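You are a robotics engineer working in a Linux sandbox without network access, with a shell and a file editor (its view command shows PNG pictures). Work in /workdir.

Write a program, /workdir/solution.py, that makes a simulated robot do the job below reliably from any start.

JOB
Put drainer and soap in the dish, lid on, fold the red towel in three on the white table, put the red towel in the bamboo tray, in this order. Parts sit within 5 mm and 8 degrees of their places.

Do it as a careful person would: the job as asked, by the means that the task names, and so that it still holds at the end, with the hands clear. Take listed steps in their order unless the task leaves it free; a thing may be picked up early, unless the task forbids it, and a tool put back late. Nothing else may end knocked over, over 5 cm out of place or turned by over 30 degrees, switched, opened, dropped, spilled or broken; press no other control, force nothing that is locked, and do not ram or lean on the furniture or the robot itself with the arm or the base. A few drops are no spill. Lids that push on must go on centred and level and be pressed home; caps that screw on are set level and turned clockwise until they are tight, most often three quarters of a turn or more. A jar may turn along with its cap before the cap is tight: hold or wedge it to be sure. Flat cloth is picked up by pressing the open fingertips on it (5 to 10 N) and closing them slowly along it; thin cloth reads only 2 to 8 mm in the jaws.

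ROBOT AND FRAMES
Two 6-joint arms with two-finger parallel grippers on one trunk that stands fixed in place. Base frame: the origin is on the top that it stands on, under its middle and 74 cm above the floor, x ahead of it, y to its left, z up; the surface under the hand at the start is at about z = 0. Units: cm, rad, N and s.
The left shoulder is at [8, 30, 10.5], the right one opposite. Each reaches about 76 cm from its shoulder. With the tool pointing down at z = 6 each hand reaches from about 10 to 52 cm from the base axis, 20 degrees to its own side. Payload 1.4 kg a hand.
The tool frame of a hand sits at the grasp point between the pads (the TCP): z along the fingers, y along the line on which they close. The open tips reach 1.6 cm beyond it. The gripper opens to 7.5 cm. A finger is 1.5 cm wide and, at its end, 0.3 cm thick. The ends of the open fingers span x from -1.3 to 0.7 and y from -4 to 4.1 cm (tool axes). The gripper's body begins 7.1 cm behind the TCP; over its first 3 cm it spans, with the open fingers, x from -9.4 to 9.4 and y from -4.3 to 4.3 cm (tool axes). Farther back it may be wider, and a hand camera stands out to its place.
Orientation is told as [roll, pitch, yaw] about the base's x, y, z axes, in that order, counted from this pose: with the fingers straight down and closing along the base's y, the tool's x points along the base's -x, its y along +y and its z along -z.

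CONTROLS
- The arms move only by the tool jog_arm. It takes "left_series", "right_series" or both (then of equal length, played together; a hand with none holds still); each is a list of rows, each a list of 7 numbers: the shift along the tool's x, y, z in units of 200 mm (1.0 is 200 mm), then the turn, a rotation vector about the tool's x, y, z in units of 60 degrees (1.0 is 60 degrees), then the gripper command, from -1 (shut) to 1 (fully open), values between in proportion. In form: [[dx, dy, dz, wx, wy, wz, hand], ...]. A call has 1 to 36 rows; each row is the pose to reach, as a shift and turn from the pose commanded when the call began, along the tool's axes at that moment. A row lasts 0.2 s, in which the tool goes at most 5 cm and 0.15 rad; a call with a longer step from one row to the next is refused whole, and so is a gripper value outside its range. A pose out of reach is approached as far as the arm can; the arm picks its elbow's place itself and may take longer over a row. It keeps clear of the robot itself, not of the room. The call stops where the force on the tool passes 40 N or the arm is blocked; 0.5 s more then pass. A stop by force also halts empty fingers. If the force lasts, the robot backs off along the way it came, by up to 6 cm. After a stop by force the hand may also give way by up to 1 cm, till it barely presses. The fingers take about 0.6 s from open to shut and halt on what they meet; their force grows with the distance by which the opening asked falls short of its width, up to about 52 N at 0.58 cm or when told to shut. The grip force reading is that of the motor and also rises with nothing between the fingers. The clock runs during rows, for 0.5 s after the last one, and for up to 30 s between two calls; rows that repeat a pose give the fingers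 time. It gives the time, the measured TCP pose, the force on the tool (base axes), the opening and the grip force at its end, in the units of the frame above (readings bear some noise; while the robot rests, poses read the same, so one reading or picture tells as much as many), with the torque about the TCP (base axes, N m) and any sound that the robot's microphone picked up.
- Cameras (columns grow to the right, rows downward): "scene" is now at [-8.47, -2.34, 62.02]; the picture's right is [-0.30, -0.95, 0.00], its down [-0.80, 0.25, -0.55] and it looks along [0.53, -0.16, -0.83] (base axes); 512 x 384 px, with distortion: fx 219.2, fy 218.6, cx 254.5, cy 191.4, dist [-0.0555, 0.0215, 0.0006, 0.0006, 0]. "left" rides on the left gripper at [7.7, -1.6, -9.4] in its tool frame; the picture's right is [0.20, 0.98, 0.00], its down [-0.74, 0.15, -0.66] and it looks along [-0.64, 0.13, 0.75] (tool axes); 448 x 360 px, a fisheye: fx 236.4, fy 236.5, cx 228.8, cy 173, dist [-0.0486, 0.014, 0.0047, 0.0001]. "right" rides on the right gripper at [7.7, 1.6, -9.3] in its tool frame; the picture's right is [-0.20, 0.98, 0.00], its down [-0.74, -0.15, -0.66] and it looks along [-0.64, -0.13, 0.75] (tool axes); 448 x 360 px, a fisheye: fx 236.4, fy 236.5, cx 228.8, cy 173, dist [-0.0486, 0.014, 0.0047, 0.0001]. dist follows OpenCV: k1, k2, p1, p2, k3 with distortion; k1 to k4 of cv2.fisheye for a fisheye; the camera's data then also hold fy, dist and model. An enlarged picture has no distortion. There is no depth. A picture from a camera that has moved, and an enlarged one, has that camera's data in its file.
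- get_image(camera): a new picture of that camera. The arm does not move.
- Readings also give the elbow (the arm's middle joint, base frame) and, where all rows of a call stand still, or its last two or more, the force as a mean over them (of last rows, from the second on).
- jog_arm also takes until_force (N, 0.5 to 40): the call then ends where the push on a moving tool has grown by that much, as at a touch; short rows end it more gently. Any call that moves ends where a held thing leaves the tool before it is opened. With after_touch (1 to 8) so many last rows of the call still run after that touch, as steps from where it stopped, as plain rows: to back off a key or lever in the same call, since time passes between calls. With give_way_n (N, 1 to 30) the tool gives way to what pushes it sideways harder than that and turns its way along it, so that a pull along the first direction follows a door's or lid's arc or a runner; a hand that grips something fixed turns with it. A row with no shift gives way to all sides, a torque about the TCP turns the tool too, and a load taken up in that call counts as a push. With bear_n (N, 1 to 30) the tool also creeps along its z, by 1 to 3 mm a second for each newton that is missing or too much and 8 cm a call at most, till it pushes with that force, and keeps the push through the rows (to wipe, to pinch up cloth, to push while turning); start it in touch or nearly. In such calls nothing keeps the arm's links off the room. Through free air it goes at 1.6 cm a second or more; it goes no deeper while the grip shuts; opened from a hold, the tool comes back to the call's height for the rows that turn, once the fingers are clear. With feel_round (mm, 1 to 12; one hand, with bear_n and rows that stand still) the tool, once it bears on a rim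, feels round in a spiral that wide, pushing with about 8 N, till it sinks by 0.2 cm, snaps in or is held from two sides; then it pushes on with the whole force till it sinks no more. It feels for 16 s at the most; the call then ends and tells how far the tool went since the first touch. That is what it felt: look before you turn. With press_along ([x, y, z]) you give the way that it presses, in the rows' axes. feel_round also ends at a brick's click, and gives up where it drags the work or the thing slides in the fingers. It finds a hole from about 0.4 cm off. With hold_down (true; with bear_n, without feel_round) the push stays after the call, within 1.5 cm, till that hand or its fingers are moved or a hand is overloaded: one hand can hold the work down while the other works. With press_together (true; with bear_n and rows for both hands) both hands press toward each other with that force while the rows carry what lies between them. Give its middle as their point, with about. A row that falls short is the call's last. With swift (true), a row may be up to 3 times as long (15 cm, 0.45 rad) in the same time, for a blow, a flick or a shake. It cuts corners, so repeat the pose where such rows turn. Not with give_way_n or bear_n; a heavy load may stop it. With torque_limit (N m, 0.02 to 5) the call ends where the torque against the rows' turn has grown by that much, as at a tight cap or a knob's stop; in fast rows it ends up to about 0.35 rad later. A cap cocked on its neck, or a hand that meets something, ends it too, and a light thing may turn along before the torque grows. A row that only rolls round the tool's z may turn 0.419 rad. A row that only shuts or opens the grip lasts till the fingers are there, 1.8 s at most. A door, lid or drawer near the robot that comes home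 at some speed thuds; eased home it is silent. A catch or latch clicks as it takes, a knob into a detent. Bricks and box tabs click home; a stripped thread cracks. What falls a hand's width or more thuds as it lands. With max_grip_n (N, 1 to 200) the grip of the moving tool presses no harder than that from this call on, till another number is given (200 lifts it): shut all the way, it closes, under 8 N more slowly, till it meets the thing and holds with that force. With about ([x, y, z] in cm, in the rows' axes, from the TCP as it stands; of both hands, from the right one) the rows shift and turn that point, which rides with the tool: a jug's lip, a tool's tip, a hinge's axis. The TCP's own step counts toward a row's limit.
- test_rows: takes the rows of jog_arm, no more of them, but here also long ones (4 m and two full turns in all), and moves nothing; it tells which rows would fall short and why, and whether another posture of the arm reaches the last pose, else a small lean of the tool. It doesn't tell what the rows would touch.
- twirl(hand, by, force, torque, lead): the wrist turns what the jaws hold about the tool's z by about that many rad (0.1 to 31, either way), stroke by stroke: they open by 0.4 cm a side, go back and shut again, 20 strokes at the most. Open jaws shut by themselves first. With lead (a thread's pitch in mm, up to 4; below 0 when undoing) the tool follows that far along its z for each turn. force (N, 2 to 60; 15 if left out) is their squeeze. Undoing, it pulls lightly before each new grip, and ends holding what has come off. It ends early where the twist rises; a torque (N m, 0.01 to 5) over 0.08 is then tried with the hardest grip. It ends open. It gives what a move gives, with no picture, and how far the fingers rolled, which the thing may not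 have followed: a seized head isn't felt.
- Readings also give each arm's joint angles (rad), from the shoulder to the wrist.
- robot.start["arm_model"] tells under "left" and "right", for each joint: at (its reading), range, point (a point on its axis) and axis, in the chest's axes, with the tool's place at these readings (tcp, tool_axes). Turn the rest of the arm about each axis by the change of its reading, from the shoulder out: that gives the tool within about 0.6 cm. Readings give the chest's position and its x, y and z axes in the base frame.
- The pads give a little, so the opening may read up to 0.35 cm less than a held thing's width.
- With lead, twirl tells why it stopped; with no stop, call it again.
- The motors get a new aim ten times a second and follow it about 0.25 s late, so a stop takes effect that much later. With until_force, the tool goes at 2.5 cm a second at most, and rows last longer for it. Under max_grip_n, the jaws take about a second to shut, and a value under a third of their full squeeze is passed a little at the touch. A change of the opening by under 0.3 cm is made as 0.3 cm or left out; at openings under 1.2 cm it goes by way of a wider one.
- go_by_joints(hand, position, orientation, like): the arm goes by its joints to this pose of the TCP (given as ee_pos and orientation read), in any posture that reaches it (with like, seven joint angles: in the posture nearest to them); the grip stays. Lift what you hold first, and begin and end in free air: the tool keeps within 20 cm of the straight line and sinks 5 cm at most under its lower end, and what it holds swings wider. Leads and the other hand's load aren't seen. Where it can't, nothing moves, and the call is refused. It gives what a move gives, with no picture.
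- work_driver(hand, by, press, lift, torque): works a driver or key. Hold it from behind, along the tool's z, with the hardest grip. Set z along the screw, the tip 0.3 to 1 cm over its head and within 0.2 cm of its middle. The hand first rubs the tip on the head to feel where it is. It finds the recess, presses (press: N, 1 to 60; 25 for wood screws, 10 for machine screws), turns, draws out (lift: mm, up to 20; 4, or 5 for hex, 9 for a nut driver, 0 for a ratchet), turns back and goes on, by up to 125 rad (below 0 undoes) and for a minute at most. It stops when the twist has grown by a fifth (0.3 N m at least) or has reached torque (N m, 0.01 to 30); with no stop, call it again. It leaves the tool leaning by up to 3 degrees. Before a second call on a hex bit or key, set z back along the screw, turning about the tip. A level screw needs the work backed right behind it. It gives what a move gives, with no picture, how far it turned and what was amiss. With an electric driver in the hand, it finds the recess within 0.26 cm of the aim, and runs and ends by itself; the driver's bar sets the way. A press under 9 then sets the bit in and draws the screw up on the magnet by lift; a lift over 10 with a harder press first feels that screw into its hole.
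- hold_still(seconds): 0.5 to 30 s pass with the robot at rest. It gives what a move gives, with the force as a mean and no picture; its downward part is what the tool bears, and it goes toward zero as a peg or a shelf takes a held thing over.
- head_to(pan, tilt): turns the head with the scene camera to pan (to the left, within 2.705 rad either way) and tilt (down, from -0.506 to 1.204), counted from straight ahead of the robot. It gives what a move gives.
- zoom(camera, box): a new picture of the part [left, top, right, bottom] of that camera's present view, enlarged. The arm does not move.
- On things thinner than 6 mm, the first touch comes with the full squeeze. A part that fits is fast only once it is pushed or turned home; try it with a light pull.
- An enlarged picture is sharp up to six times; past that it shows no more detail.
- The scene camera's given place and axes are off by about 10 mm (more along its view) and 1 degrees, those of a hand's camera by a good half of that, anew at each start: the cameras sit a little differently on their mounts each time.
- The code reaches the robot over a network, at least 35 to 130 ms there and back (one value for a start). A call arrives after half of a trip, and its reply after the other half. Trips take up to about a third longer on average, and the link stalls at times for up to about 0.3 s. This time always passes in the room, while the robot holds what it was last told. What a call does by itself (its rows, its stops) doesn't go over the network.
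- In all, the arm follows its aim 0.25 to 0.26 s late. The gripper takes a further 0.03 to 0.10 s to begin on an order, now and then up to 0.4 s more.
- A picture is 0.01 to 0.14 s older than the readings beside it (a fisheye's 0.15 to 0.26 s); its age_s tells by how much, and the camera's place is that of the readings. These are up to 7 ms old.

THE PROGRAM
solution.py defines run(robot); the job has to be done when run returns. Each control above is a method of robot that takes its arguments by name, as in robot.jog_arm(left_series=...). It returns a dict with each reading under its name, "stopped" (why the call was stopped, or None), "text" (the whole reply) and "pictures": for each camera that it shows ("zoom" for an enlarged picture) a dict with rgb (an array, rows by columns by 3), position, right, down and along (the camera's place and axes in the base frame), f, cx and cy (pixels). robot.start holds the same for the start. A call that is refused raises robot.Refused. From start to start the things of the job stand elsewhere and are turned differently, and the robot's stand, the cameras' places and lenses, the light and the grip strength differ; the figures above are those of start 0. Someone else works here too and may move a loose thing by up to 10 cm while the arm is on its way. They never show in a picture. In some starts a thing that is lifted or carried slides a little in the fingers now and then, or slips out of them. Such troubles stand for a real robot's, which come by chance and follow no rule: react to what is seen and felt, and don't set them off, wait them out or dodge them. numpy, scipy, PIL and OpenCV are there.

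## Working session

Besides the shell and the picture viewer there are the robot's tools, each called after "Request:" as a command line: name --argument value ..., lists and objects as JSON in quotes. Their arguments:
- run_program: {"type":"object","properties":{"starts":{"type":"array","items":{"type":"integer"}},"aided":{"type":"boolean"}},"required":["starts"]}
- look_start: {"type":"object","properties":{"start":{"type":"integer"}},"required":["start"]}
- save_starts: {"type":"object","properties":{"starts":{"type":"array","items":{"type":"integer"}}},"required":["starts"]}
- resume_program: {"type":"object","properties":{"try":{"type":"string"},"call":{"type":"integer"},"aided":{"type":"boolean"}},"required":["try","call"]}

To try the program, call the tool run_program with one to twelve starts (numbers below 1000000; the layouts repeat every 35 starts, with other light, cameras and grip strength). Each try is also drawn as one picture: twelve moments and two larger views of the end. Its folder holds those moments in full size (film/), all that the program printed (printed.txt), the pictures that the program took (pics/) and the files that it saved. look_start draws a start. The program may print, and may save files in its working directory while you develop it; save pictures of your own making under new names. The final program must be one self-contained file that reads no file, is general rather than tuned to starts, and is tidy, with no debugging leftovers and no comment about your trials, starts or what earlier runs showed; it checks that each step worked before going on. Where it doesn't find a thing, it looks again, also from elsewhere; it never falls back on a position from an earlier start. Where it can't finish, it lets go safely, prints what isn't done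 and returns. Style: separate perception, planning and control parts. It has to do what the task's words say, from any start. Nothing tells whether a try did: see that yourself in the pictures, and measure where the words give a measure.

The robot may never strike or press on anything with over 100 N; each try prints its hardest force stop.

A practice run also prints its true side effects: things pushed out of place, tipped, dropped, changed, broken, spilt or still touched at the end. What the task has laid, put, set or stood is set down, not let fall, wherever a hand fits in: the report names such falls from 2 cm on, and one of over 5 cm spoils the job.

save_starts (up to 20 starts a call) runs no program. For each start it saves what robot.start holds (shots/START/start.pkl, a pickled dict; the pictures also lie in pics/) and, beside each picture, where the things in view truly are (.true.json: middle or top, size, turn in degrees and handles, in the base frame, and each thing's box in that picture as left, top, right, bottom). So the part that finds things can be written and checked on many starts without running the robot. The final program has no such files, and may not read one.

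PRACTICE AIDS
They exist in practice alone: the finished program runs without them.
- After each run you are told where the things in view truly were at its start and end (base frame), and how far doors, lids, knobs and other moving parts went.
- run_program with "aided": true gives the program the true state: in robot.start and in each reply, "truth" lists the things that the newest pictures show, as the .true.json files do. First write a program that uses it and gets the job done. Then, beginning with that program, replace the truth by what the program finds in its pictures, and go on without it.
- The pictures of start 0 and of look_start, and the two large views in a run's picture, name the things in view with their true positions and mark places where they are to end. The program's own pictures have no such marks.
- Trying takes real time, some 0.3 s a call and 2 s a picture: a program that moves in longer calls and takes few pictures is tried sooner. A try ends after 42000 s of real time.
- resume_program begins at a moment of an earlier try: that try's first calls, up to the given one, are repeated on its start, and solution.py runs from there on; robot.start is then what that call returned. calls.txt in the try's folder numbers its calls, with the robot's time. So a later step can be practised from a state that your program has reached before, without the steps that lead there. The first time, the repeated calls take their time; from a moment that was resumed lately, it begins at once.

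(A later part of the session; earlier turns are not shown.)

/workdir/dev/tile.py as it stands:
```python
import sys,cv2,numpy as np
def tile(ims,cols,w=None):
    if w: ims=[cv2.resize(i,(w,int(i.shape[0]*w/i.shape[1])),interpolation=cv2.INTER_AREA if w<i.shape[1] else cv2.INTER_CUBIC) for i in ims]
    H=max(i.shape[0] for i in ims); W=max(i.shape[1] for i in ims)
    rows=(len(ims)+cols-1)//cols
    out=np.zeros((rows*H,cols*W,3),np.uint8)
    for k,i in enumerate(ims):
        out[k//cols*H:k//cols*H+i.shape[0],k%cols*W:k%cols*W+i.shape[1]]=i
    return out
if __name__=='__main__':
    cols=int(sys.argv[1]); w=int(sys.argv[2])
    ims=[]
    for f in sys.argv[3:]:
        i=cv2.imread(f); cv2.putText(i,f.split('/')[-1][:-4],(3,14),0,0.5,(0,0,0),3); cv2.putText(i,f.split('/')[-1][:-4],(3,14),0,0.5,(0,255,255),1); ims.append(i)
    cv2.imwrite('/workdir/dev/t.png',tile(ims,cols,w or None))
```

```bash
cd /workdir/dev/src && cat 62_job_towel.py ../spy.py ../exp/p2.py ../exp/p1.py ../exp/c4.py ../sum.sh ../row.py
```

```text
# ======================================================================================================================
# The job: the towel
# ======================================================================================================================

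class Folding:
    """Spreads the towel, folds it in three and lays it in the tray."""

    def __init__(self, workplace):
        self.place, self.arms, self.eyes, self.scene = workplace, workplace.arms, workplace.eyes, workplace.scene
        self.hold, self.yaw, self.head = None, 0.0, None

    def run(self):
        """Looks at the towel and does whatever it needs next, until it lies folded in the tray."""
        folded = False
        for _ in range(6):
            towel = self.look()
            if towel.outside(self.scene.poses[TRAY]) < 0.3:
                return
            try:
                if folded and towel.is_stack():
                    self.stow(towel)
                    continue
                move, folded = plan_fold(towel, self.scene), False
                if move:
                    self.fold(move)
                    folded = True
                else:
                    self.spread(towel)
            except Failed as reason:
                note('failed', reason)
                self.let_go()
        raise Failed("the towel does not lie folded in the tray")

    def look(self):
        self.place.survey((TRAY, DISH, LID))
        if len(self.scene.cloth) < 10:
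            raise Failed("the towel is nowhere to be seen")
        middle = (self.scene.cloth.min(0) + self.scene.cloth.max(0)) / 2
        view = self.eyes.enlarge("scene", self.eyes.look("scene"), middle + (self.scene.cloth - middle) * 1.35)
        towel, self.head = Towel(view, middle), view.position
        keep_towel(view, towel)
        return towel

    def spread(self, towel):
        move = plan_spread(towel, self.scene)
        if move is None:
            raise Failed("the towel's corners are out of reach")
        self.take(move)
        self.shake_out(move.site)
        self.stroke(move.site, SPREAD)
        self.release(0.0)

    def shake_out(self, site):
        self.stroke(site, SHAKE_OUT, SPREAD)

    def lower_edge(self, site, reach):
        marks = at_height(at_site(site, *(np.array([[-1, -1, 1, 1], [-1, 1, -1, 1]]) * [[reach + 5], [reach + 14]])), 0.0)
        return lower_edge(self.eyes.enlarge("scene", self.eyes.look("scene"), marks), site, reach)

    def fold(self, move):
        """Lets the hanging towel's lower edge settle on the table, then lays the rest to and fro over it."""
        self.take(move)
        for _ in range(3):
            self.stroke(move.site, TOUCH_DOWN, ZIGZAG)
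            edge = self.lower_edge(move.site, 7.0)
            if edge is not None:
                self.stroke(edge, ZIGZAG)
                return self.release(0.5)
        raise Failed("the towel's lower edge does not lie straight")

    def stow(self, towel):
        middle, yaw, length, _ = towel.box()
        move = plan_stow(np.array([*middle, yaw, length]), self.scene)
        if move is None:
            raise Failed("the tray is out of reach")
        self.take(move)
        self.stroke(move.site, LAY_IN)
        self.release(0.5, 6.0)

    def take(self, move):
        """Pinches the cloth up with each hand; a hand that comes up empty tries again."""
        pinches = dict(move.pinches)
        for hand, pinch in pinches.items():
            note('pinch', hand, pinch.spot, np.arccos(-pinch.rot[2, 2]), pinch.cost)
            self.place.travel(hand, inverse(hand, *hover_pose(hand, pinch, CLOTH_HOVER)), OPEN)
        self.hold, self.yaw = move.hold, move.yaw
        for tries_left in (2, 1, 0):
            self.arms.settle({hand: (*hover_pose(hand, pinch, 3.0 + pinch.nip.rise / 2), pinch.nip.opening) for hand, pinch in pinches.items()})
            pinches = {hand: self.aimed(hand, pinch) for hand, pinch in pinches.items()}
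            self.press(pinches)
            note('pressed', {hand: (tip_of(self.arms.pose(hand)) - at_height(pinch.spot, 0), self.arms.reading[hand + '_wrist_force']) for hand, pinch in pinches.items()})
            keep_hands(self.eyes, pinches, 'pressed')
            self.arms.set_jaws(pinches, 0.0)
            self.arms.follow({hand: [hover_pose(hand, pinch, height) for height in (1.0, LIFTED)] for hand, pinch in pinches.items()}, shift=2.5)
            note('lifted', {hand: self.arms.width(hand) for hand in pinches})
            keep_hands(self.eyes, pinches, 'lifted')
            pinches = {hand: pinch for hand, pinch in pinches.items() if self.arms.width(hand) < (pinch.nip if tries_left else AT_EDGE).thickness}
            if not pinches:
                return
        raise Failed("the fingers get no hold of the towel")

    def aimed(self, hand, pinch):
        """The pinch, moved to where the hand's own camera shows its place on the cloth."""
        view = self.eyes.look(hand)
        if pinch.nip is AT_STACK:
            tip, score = find_end(view, pinch.corner)
        else:
            tip, _, score = find_corner(view, pinch.corner.tip, pinch.corner.inward, reach=3.0 + pinch.nip.rise / 3)
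            note('flat', hand, tip - pinch.corner.tip)
            tip = seen_twice(tip, view.position, pinch.corner.tip, self.head, pinch.nip.rise)
        note('aimed', hand, tip - pinch.corner.tip, score)
        if score < 0.45:
            raise Failed("the towel is not where it was seen")
        if score < 0.75:
            return pinch
        return replace(pinch, corner=replace(pinch.corner, tip=tip), spot=pinch.spot + tip - pinch.corner.tip)

    def press(self, pinches):
        """Sets the open fingers on the cloth; at a stack, the outer one slides under its end before they press."""
        paths = {}
        for hand, pinch in pinches.items():
            above = self.arms.overshoot(hand, hover_pose(hand, pinch, pinch.nip.height + 1.2))
            touching = within_reach(hand, raised(above, -1.2))
            paths[hand] = [above, above, touching, pressing(hand, touching, 4.0 if pinch.nip.slide else pinch.nip.press)]
        self.arms.follow(paths, shift=1.1, max_grip_n=200)
        for hand, pinch in pinches.items():
            if pinch.nip.slide:
                goal = hover_pose(hand, replace(pinch, spot=pinch.spot - pinch.nip.slide * direction(pinch.outward)), 0.0)
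                now, then = (fingertips(pose, pinch.nip.opening)[:, 2].min() for pose in (self.arms.pose(hand), goal))
                self.arms.settle({hand: raised(goal, now - then)}, shift=0.8)
                self.arms.go({hand: pressing(hand, self.arms.aim[hand], pinch.nip.press)})

    def stroke(self, site, legs, later=()):
        """Plays the legs of a stroke at a site, in postures from which the later ones can follow."""
        paths = plan_stroke(self.hold, self.arms.aim, self.yaw, site, [*legs, *later], rigid_things(self.scene))
        if paths is None:
            raise Failed("the arms cannot lay the towel there")
        self.yaw = site[2]
        for leg in paths[:len(legs)]:
            played = self.arms.follow(leg, shift=4.0, ease=True)
            keep_scene(self.eyes, site, 'leg')
            if not played or min(map(self.arms.width, leg)) < AT_EDGE.thickness:
                raise Failed("the towel has slipped or caught")

    def release(self, ahead, opening=5.0):
        """Opens the fingers while moving on by this share of the opening, so that none drags the cloth back, and lifts them."""
        hands, self.hold = list(self.hold.grips), None
        step = at_height(ahead * opening * direction(self.yaw), 0.0)
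        poses = {hand: [(self.arms.aim[hand][0] + step * share + height * UP, self.arms.aim[hand][1])
                        for share, height in ((0.1, 0), (0.45, 0), (0.8, 0), (1, 0), (1, 0), (1, 0), (1, 2.4), (1, 4.8), (1, 7))] for hand in hands}
        self.arms.follow({hand: [(*within_reach(hand, pose), opening) for pose in path] for hand, path in poses.items()})
        keep_hands(self.eyes, hands, 'released')

    def let_go(self):
        """After a mishap: lays down whatever the fingers still hold, as flat as it will go."""
        if self.hold is None:
            return
        if max(tip_of(self.arms.pose(hand))[2] for hand in self.hold.grips) > 8:
            self.hold = replace(self.hold, hanging=LOOSE, landing=LOOSE)
            for site in spread_sites(self.scene)[::25]:
                paths = plan_stroke(self.hold, self.arms.aim, self.yaw, site, SPREAD, rigid_things(self.scene))
                if paths and all(self.arms.follow(leg, shift=4.0, ease=True) for leg in paths):
                    break
        self.release(0.0)
import os, pickle, time
class Spy:
    """dev only: logs every call."""
    def __init__(s, robot):
        s._r = robot; s.start = robot.start; s.Refused = robot.Refused; s.log = []; s.last = robot.start; s.t0 = time.time(); s.t = robot.start['time']
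        s.out = open('out.txt', 'w'); s.truths = {t['name']: t for t in robot.start.get('truth', [])}
        global SPY; SPY = s
    def __getattr__(s, name):
        f = getattr(s._r, name)
        def g(**kw):
            r = f(**kw); s.last = r; s.t = r.get('time', s.t)
            for t in r.get('truth', []): s.truths[t['name']] = t
            s.log.append((len(s.log) + 1, name, kw, {**r, 'pictures': {c: {**p, 'rgb': cv2.imencode('.jpg', p['rgb'], [cv2.IMWRITE_JPEG_QUALITY, 93, cv2.IMWRITE_JPEG_SAMPLING_FACTOR, cv2.IMWRITE_JPEG_SAMPLING_FACTOR_444])[1]} for c, p in r.get('pictures', {}).items()}}))
            odd = [l for l in r['text'].split('\n') if 'out of reach' in l]
            if r.get('stopped') or odd: note('!', name, (r.get('stopped') or '')[:110], odd or '')
            return r
        return g
    def save(s): pickle.dump((s.start, s.log), open('log.pkl', 'wb'))
    def truth(s, key): return next((t for n, t in s.truths.items() if key in n), None)
SPY = None
def _fmt(a):
    if isinstance(a, np.ndarray): return str(np.round(a, 2).tolist()).replace(' ', '')
    if isinstance(a, (float, np.floating)): return '%.2f' % a
    if isinstance(a, dict): return '{' + ','.join(f'{k}:{_fmt(v)}' for k, v in a.items()) + '}'
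    if isinstance(a, (list, tuple)): return '[' + ','.join(_fmt(v) for v in a) + ']'
    return str(a)
def note(*a):
    if SPY is None: print(*map(_fmt, a)); return
    print(len(SPY.log), '%.0fs/%.0f' % (SPY.t, time.time() - SPY.t0), *map(_fmt, a), file=SPY.out, flush=True)
def start_number(): return int(os.getcwd().split('start')[-1].split('_')[0])
def guarded(f):
    def run(robot):
        import traceback
        robot = Spy(robot)
        try: f(robot)
        except Exception as e: note('CRASH' if not isinstance(e, Failed) else 'FAILED', traceback.format_exc()[-700:])
        finally: robot.save()
    return run
def keep_fit(view, shape, pose, hidden):
    im = np.ascontiguousarray((np.clip(view.rgb, 0, 1) * 255).astype(np.uint8)[..., ::-1]); hid = view.hidden | hidden
    im[hid] = im[hid] * 0.7 + np.array([60, 0, 0]); im = cv2.resize(im, None, fx=1.5, fy=1.5, interpolation=cv2.INTER_CUBIC)
    for p in view.project(placed(outline(view, shape, pose), pose)) * 1.5 + 0.25:
        if np.all(np.abs(p) < 3000): cv2.circle(im, tuple((p * 16).astype(int).tolist()), 16, (0, 0, 255), -1, cv2.LINE_AA, 4)
    cv2.imwrite(f'{len(SPY.log):03d}_{shape.name}.jpg', im, [cv2.IMWRITE_JPEG_QUALITY, 80])
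def true_thing(shape):
    key = {'soap': 'soap bar'}.get(shape.name, shape.name)
    return next((t for n, t in SPY.truths.items() if key in n and 'inside' not in n and 'goal' not in n), None)
def truth_error(shape):
    t, d = true_thing(shape), true_thing(DISH)
    if t is None or d is None: return None
    e = (np.array(t['centre']) - d['centre']) @ turn_about(2, np.radians(d['yaw']))
    return [*e[:2], t['centre'][2] - shape.height / 2, wrap(t['yaw'] - d['yaw'], 180), t['tilt']]
def _u8(view): return np.ascontiguousarray((np.clip(view.rgb, 0, 1) * 255).astype(np.uint8)[..., ::-1])
def _save(tag, im): cv2.imwrite(f'{len(SPY.log):03d}_{tag}.jpg', im, [cv2.IMWRITE_JPEG_QUALITY, 85])
def towel_truth(tag):
    t = SPY.truth('towel')
    if t: note('T', tag, np.round(t['own_corners'], 1), t['lies_open'], t['top_z'])
def keep_towel(view, towel):
    im = _u8(view)
    for c in towel.corners:
        p = view.project(at_height(c.tip - 1.5 * direction(c.inward), 0.3)).astype(int); cv2.putText(im, '%d' % (c.quality * 100), (int(p[0]) - 8, int(p[1]) + 4), 0, 0.5, (255, 0, 0), 1)
    for e in towel.likely_edges()[:1]: cv2.polylines(im, [view.project(at_height([c.tip for c in e], 0.3)).astype(np.int32)], False, (0, 255, 255), 1, cv2.LINE_AA)
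    _save('towel', im); note('towel', towel.box(), towel.area, len(towel.open_edges()), towel.is_stack()); towel_truth('look')
def keep_hands(eyes, hands, tag):
    for h in hands: _save(f'{tag}_{h}', _u8(eyes.look(h)))
def keep_scene(eyes, site, tag):
    if not hasattr(keep_scene, 'whole'): keep_scene.whole = eyes.look('scene')
    P = [at_height(at_site(site, a, b), 0) for a in (-15, 15) for b in (-18, 18)] + [eyes.arms.pose(h)[0] for h in HANDS if eyes.arms.opening[h] < 1]
    _save(tag, _u8(eyes.enlarge('scene', keep_scene.whole, np.array(P)))); towel_truth(tag)
@guarded
def run(robot):
    place=Workplace(robot); place.begin(); place.survey((TRAY, DISH, LID, SOAP, DRAINER)); Assembly(place).run()
    note('PARTS', [truth_error(s) for s in Assembly.ORDER])
    Folding(place).run()
    note('DONE')
@guarded
def run(robot):
    place=Workplace(robot); place.begin(); place.survey((TRAY, DISH, LID, SOAP, DRAINER)); Assembly(place).run()
    note('DONE', [truth_error(s) for s in Assembly.ORDER])
def to_stack(robot, parts=True):
    place = Workplace(robot); place.begin(); place.survey((TRAY, DISH, LID, SOAP, DRAINER))
    if parts:
        Assembly(place).run(); note('PARTS', [truth_error(s) for s in Assembly.ORDER])
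    F = Folding(place); folded = False
    for _ in range(6):
        towel = F.look()
        if folded and towel.is_stack(): return F, towel
        try:
            move, folded = plan_fold(towel, F.scene), False
            if move: F.fold(move); folded = True
            else: F.spread(towel)
        except Failed as reason:
            note('failed', reason); F.let_go()
    raise Failed('no stack')
def close_up(F, point, tag, size=7):
    if not hasattr(keep_scene, 'whole'): keep_scene.whole = F.eyes.look('scene')
    _save(tag, _u8(F.eyes.enlarge('scene', keep_scene.whole, point + at_height(square_grid((0, 0), size, size), 0))))
def true_corners(F):
    F.eyes.look('scene'); return np.array(SPY.truth('towel')['own_corners'])
#!/bin/bash
# sum.sh RUN PATTERN [N]
for d in $(ls -d /workdir/runs/$1_start* | sort -t t -k 3 -n); do echo "== ${d##*start} $(tail -1 $d/out.txt | cut -d' ' -f1,2)"; grep -E "$2" $d/out.txt | cut -c1-${W:-170} | head -${3:-12}; done
"""row.py RUN WIDTH LASTN pattern [starts..]: one row per start with the last N pictures that match"""
import sys,glob,re,cv2,numpy as np
sys.path.insert(0,'/workdir/dev'); from tile import tile
run,w,sel,pat=sys.argv[1:5]; w=int(w); starts=sys.argv[5:] or sorted((d.split('start')[-1] for d in glob.glob(f'/workdir/runs/{run}_start*')),key=lambda s:int(s.split('_')[0]))
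rows=[]
for s in starts:
    fs=[f for f in sorted(glob.glob(f'/workdir/runs/{run}_start{s}/*.jpg')) if re.search(pat,f.split('/')[-1])]
    fs=eval(f'fs[{sel}]'); row=[]
    for f in fs:
        i=cv2.imread(f); i=cv2.resize(i,(w,int(w*0.77)),interpolation=cv2.INTER_AREA); t=s+' '+f.split('/')[-1][:-4]
        cv2.putText(i,t,(3,12),0,0.42,(0,0,0),3); cv2.putText(i,t,(3,12),0,0.42,(0,255,255),1); row.append(i)
    rows.append(row)
n=max(map(len,rows)); blank=np.zeros((int(w*0.77),w,3),np.uint8)
import os; cols=int(os.environ.get('C',n))
cv2.imwrite('/workdir/dev/t.png',tile([i for r in rows for i in r+[blank]*((n-len(r)) if len(rows)>1 else 0)],cols))
```

```bash
cd /workdir/dev && cat t29.py; cat lib.py; cat t22.py; cat t13.py; cat fake.py
```

```text
from lib import *
st,log=runlog('023_start44'); v=View.of(list(log[210][-1]['pictures'].values())[0]); v.rgb=balanced(v.rgb,white_point(v.rgb))
g=square_grid((38,0),12,0.06); a=(sample(v.rgb,v.project(at_height(g,0.5)))*255).astype(np.uint8)[...,::-1].copy(); b=((cloth_map(v,g,0.5)+1)*127).astype(np.uint8)
show([a,cv2.cvtColor(b,cv2.COLOR_GRAY2BGR)],2); print(v.position)
import glob,pickle,json,sys,os
sys.path.insert(0,'/workdir/dev')
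for _f in sorted(glob.glob('/workdir/dev/'+os.environ.get('SRC','src')+'/*.py')): exec(compile(open(_f).read(),_f,'exec'))
from tile import tile
np.set_printoptions(precision=2,suppress=True,linewidth=170)
def note(*a): pass
def shot(n):
    s=pickle.load(open(f'/workdir/shots/{n}/start.pkl','rb')); s['truth']=json.load(open(f'/workdir/shots/{n}/pics/000_scene.true.json'))['things']; return s
def rpose(r,h): return np.array(r[h+'_ee_pos']),Rotation.from_euler('xyz',r[h+'_orientation']).as_matrix()@DOWN
def bgr(v): return np.ascontiguousarray(v.rgb[...,::-1])
def dots(im,P,c=(0,255,255),r=1):
    for p in np.reshape(P,(-1,2)):
        if np.all(np.abs(p)<5000): cv2.circle(im,tuple((p*16).astype(int).tolist()),int(r*16),c,-1,cv2.LINE_AA,4)
def poly(im,P,c=(0,255,255),closed=True): cv2.polylines(im,[(np.clip(P,-3000,3000)*16).astype(np.int32)],closed,c,1,cv2.LINE_AA,4)
def label(im,t): cv2.putText(im,str(t),(3,14),0,0.5,(0,0,0),3); cv2.putText(im,str(t),(3,14),0,0.5,(0,255,255),1); return im
def show(ims,cols,w=None): cv2.imwrite('/workdir/dev/t.png',tile(ims,cols,w))
def runlog(d):
    st,log=pickle.load(open(f'/workdir/runs/{d}/log.pkl','rb'))
    for e in log:
        for p in e[-1].get('pictures',{}).values():
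            if p['rgb'].ndim<3: p['rgb']=cv2.imdecode(p['rgb'],1)
    return st,log
def u8(v): return np.ascontiguousarray((np.clip(v.rgb,0,1)*255).astype(np.uint8)[...,::-1])
def find(T,key): return next((t for t in T if key in t['name'] and 'inside' not in t['name']),None)
def keep_fit(*a): pass
def truth_error(s): return None
from maps import *
import lib,t13
notes=[]
t13.__dict__['note']=lambda *a: notes.append(a)
class FT:
    def __init__(s,site): s.e=[[Corner(at_site(site,0,sd*15.),0.) for sd in (-1,1)]]
    def open_edges(s): return s.e
def rect(site,a,b,h=15.): return px(at_site(site,np.array([a,a,b,b]),np.array([-h,h,h,-h])))
ims=[]
for n in map(int,sys.argv[1:]) if len(sys.argv)>1 else range(35):
    sc=true_scene(n)
    for sh in SEAT: sc.poses[sh]=sc.seat(sh)
    st=shot(n); t=find(st['truth'],'towel'); v=View.of(st['pictures']['scene']); v.rgb=balanced(v.rgb,white_point(v.rgb)); tw=Towel(v,t['centre'][:2])
    C=np.array(t['own_corners']); pair=[min(tw.corners,key=lambda c:distance(c.tip,C[k])) for k in (2,3)]; off=C[3,:2]-pair[1].tip
    for c in pair: c.tip=c.tip+off
    tw.likely_edges=lambda:[pair]
    im=draw_map(sc,n); t0=time.time(); notes.clear(); line=f'{n}'
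    tl=lambda m:[round(float(np.arccos(-p.rot[2,2])),1) for p in m.pinches.values()]
    m=plan_spread(tw,sc); site=m.site if m else notes[0][1]; line+=f' spread {site} c{notes[0][2]:.1f} '+(f'{tl(m)} y{m.yaw:.1f}' if m else 'NONE'); poly(im,rect(site,0,-30),(255,0,0))
    notes.clear(); m=plan_fold(FT(site),sc)
    if notes:
        site=m.site if m else notes[0][1]; line+=f' | fold {site} c{notes[0][2]:.1f} '+(f'{tl(m)}' if m else 'NONE'); poly(im,rect(site,0,16),(0,0,255))
        notes.clear(); m=plan_stow(np.array([*at_site(site,8,0),site[2]+np.pi/2,30]),sc)
        line+=' | stow '+(f'c{notes[0][1]:.1f} {wrap(m.yaw):.1f}>{m.site[2]-m.yaw+wrap(m.yaw):.1f} {notes[0][4][0]:.1f}' if m else 'NONE')
    else: line+=' | no edge pinch'
    print(line,f'{time.time()-t0:.0f}s',flush=True); ims.append(im)
show(ims[:16],4)
exec(open('/workdir/dev/lib.py').read())
import time
def true_scene(n):
    st=shot(n); T=st['truth']; t=find(T,'table'); sc=Scene(standing(t['top'][:2],np.radians(t['yaw'])))
    for sh in (TRAY,DISH,DRAINER,SOAP,LID):
        t=find(T,{'soap':'soap bar'}.get(sh.name,sh.name)); sc.poses[sh]=standing(t['centre'][:2],np.radians(t['yaw']+(90 if sh is TRAY else 0)))
    v=View.of(st['pictures']['scene']); v.rgb=balanced(v.rgb,white_point(v.rgb)); sc.cloth=cloth_points(v,sc.table); return sc
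if __name__=='__main__':
  for n in range(35):
    sc=true_scene(n); line=f'{n} cloth {len(sc.cloth)}'; t0=time.time()
    for sh in (DRAINER,SOAP,LID):
        line+=f' | {sh.name[:3]}'
        for k in range(3):
            tr=plan_transfer(sh,sc,True)
            
            line+=f' {tr.hand[0].upper()} t{np.arccos(-tr.grip[1][2,2]):.2f} w{tr.width}'+('' if tr.into_dish else f' via{tr.goal[0][:2].round()}'); sc.poses[sh]=tr.goal
            if tr.into_dish: break
        sc.poses[sh]=sc.seat(sh)
    print(line,f'{time.time()-t0:.1f}s',flush=True)
"""kinematic stand-in for the robot, to catch slips in the code before a real try"""
import pickle,sys,os,numpy as np,copy,time
src=open('/workdir/solution.py').read(); G={'__name__':'sol'}; exec(compile(src,'solution.py','exec'),G); globals().update({k:v for k,v in G.items() if not k.startswith('__')})
import json
class Fake:
    class Refused(Exception): pass
    def __init__(s,n):
        s.start=pickle.load(open(f'/workdir/shots/{n}/start.pkl','rb')); s.start['truth']=json.load(open(f'/workdir/shots/{n}/pics/000_scene.true.json'))['things']; s.r=dict(s.start); s.r['stopped']=None; s.r['text']=''
    def pose(s,h): return np.array(s.r[h+'_ee_pos']),Rotation.from_euler('xyz',s.r[h+'_orientation']).as_matrix()@DOWN
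    def jog_arm(s,**kw):
        s.r=dict(s.r); n=0; Q={}
        for h in HANDS:
            rows=kw.get(h+'_series')
            if not rows: continue
            p0,R0=s.pose(h); assert len(rows)<=36; n=len(rows); Q[h]=[]; last=np.zeros(7)
            for k,row in enumerate(np.array(rows)):
                assert np.linalg.norm(row[:3]-last[:3])*20<5.001; last=row
                p=p0+R0@row[:3]*20; R=R0@rotation_matrix(row[3:6]*np.pi/3); q=inverse(h,p,R); Q[h].append(q)
                if joint_room(q)<-0.03: print('SHORT',h,k,p.round(1),q.round(2))
            if 'bear_n' in kw: p=at_height(p,0.7)
            s.r[h+'_ee_pos']=p.tolist(); s.r[h+'_orientation']=Rotation.from_matrix(R@DOWN).as_euler('xyz').tolist(); s.r[h+'_joint angles']=np.insert(inverse(h,p,R),2,0).tolist(); s.r[h+'_width']=max((row[6]+1)*3.75,0.4)
        S=[arm_spheres(h,np.array(Q.get(h,[np.delete(s.r[h+'_joint angles'],2)]*n))) for h in HANDS]; g=[sphere_gap(*S).min(),own_gap(S[0]).min(),own_gap(S[1]).min()]
        if min(g)<1: print('GAP',np.round(g,1),'at',s.r['time'])
        s.r['time']+=0.2*n+0.5; return s.r
    def head_to(s,**kw): return s.r
    def get_image(s,camera):
        p=dict(s.start['pictures'][camera])
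        if camera!='scene':
            p0=np.array(s.start[camera+'_ee_pos']); R0=Rotation.from_euler('xyz',s.start[camera+'_orientation']).as_matrix()@DOWN; p1,R1=s.pose(camera); M=R1@R0.T
            p['position']=p1+M@(np.array(p['position'])-p0)
            for k in ('right','down','along'): p[k]=M@np.array(p[k])
        return dict(pictures={camera:p},text='',stopped=None)
    def zoom(s,camera,box): return dict(pictures={'zoom':s.start['pictures'][camera]},text='',stopped=None)
if __name__=='__main__':
    n=int(sys.argv[1]); d=f'/tmp/fake_start{n}'; os.makedirs(d,exist_ok=True); os.chdir(d); f=Fake(n%35)
    if len(sys.argv)>2: exec(sys.argv[2])
    G['run'](f); print(open('out.txt').read())
```

View /workdir/dev/t.png

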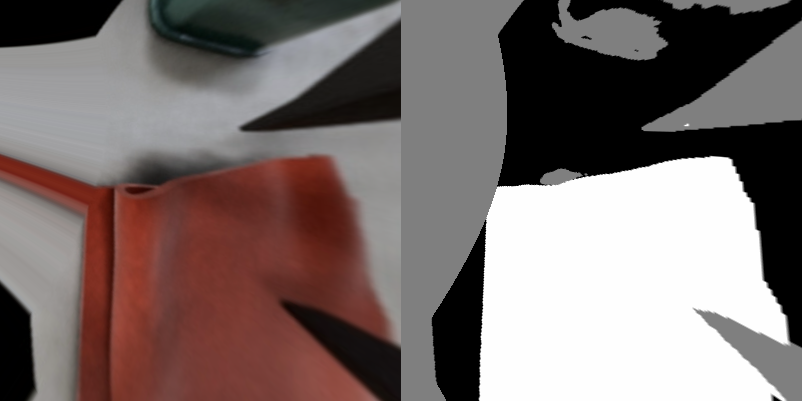

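```bash
cd /workdir/dev && cat maps.py && python3 t22.py 1 26 31 14 15 11 3 7 2>&1 | tail -12
```

```text
from t13 import *
S=2.4
def px(P): P=np.asarray(P,float); return np.stack([(75-P[...,1])*S,(100-P[...,0])*S],-1)
def draw_map(sc,n):
    im=np.full((int(112*S),int(135*S),3),40,np.uint8)
    cv2.fillPoly(im,[px(placed(at_height(TABLE_HALF*[[1,1],[1,-1],[-1,-1],[-1,1]],0),sc.table)).astype(np.int32)],(190,190,190))
    for sh,c in ((TRAY,(40,130,180)),(DISH,(130,130,30))): cv2.fillPoly(im,[cv2.convexHull(px(placed(sh.points,sc.poses[sh])).astype(np.int32))],c)
    dots(im,px(sc.cloth),(60,60,200),2)
    for h in HANDS:
        poly(im,px(arm_base(h)[:2]+51*direction(np.arange(0,6.3,0.1))),(0,120,0)); cv2.fillPoly(im,[px(arm_base(h)[:2]+np.array([4.5,10.5])*[[1,1],[1,-1],[-1,-1],[-1,1]]).astype(np.int32)],(0,0,0))
    dots(im,px([0,0]),(0,0,0),12)
    for c in sc.clutter: dots(im,px(c),(0,200,0),10)
    return label(im,n)
if __name__=='__main__':
    show([draw_map(true_scene(n),n) for n in (1,2,6,13,14,15,18,26,28,31,3,5,7,11,24,33)],4)
1 spread [42.    6.   -0.52] c0.3 [0.1, 0.1] y0.4 | fold [30.    8.   -0.17] c0.3 [0.1, 0.1] | stow NONE 8s
26 spread [48.  0.  0.] c1.8 [0.1, 0.5] y0.4 | fold [38.  6.  0.] c1.1 [0.1, 0.1] | stow c2.7 1.6>-0.9 0.1 10s
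31 spread [42.    6.   -0.52] c0.3 [0.1, 0.1] y0.0 | fold [30.    8.   -0.17] c0.3 [0.1, 0.1] | stow c1.4 1.4>-0.6 0.1 9s
14 spread [44.   16.   -0.35] c0.9 [0.1, 0.6] y0.7 | fold [26.   22.   -0.17] c0.5 [0.1, 0.2] | stow c1.2 1.4>2.1 -0.6 8s
15 spread [44.   16.   -0.35] c1.3 [0.1, 0.2] y0.4 | fold [28.   22.   -0.17] c0.4 [0.1, 0.2] | stow c0.5 1.4>2.7 -0.1 9s
11 spread [40.   -4.   -0.17] c1.2 [0.3, 0.2] y1.4 | fold [24.    0.   -0.87] c1.7 [0.1, 0.1] | stow c0.4 0.7>3.0 -0.1 9s
3 spread [46.  2.  0.] c0.3 [0.1, 0.1] y1.3 | fold [32.    2.   -0.17] c0.6 [0.1, 0.1] | stow c0.2 1.4>3.3 0.0 9s
7 spread [42.  0.  0.] c0.6 NONE | fold [22.  -6.   0.7] c1.1 [0.1, 0.1] | stow c0.1 2.3>3.0 0.0 6s
```

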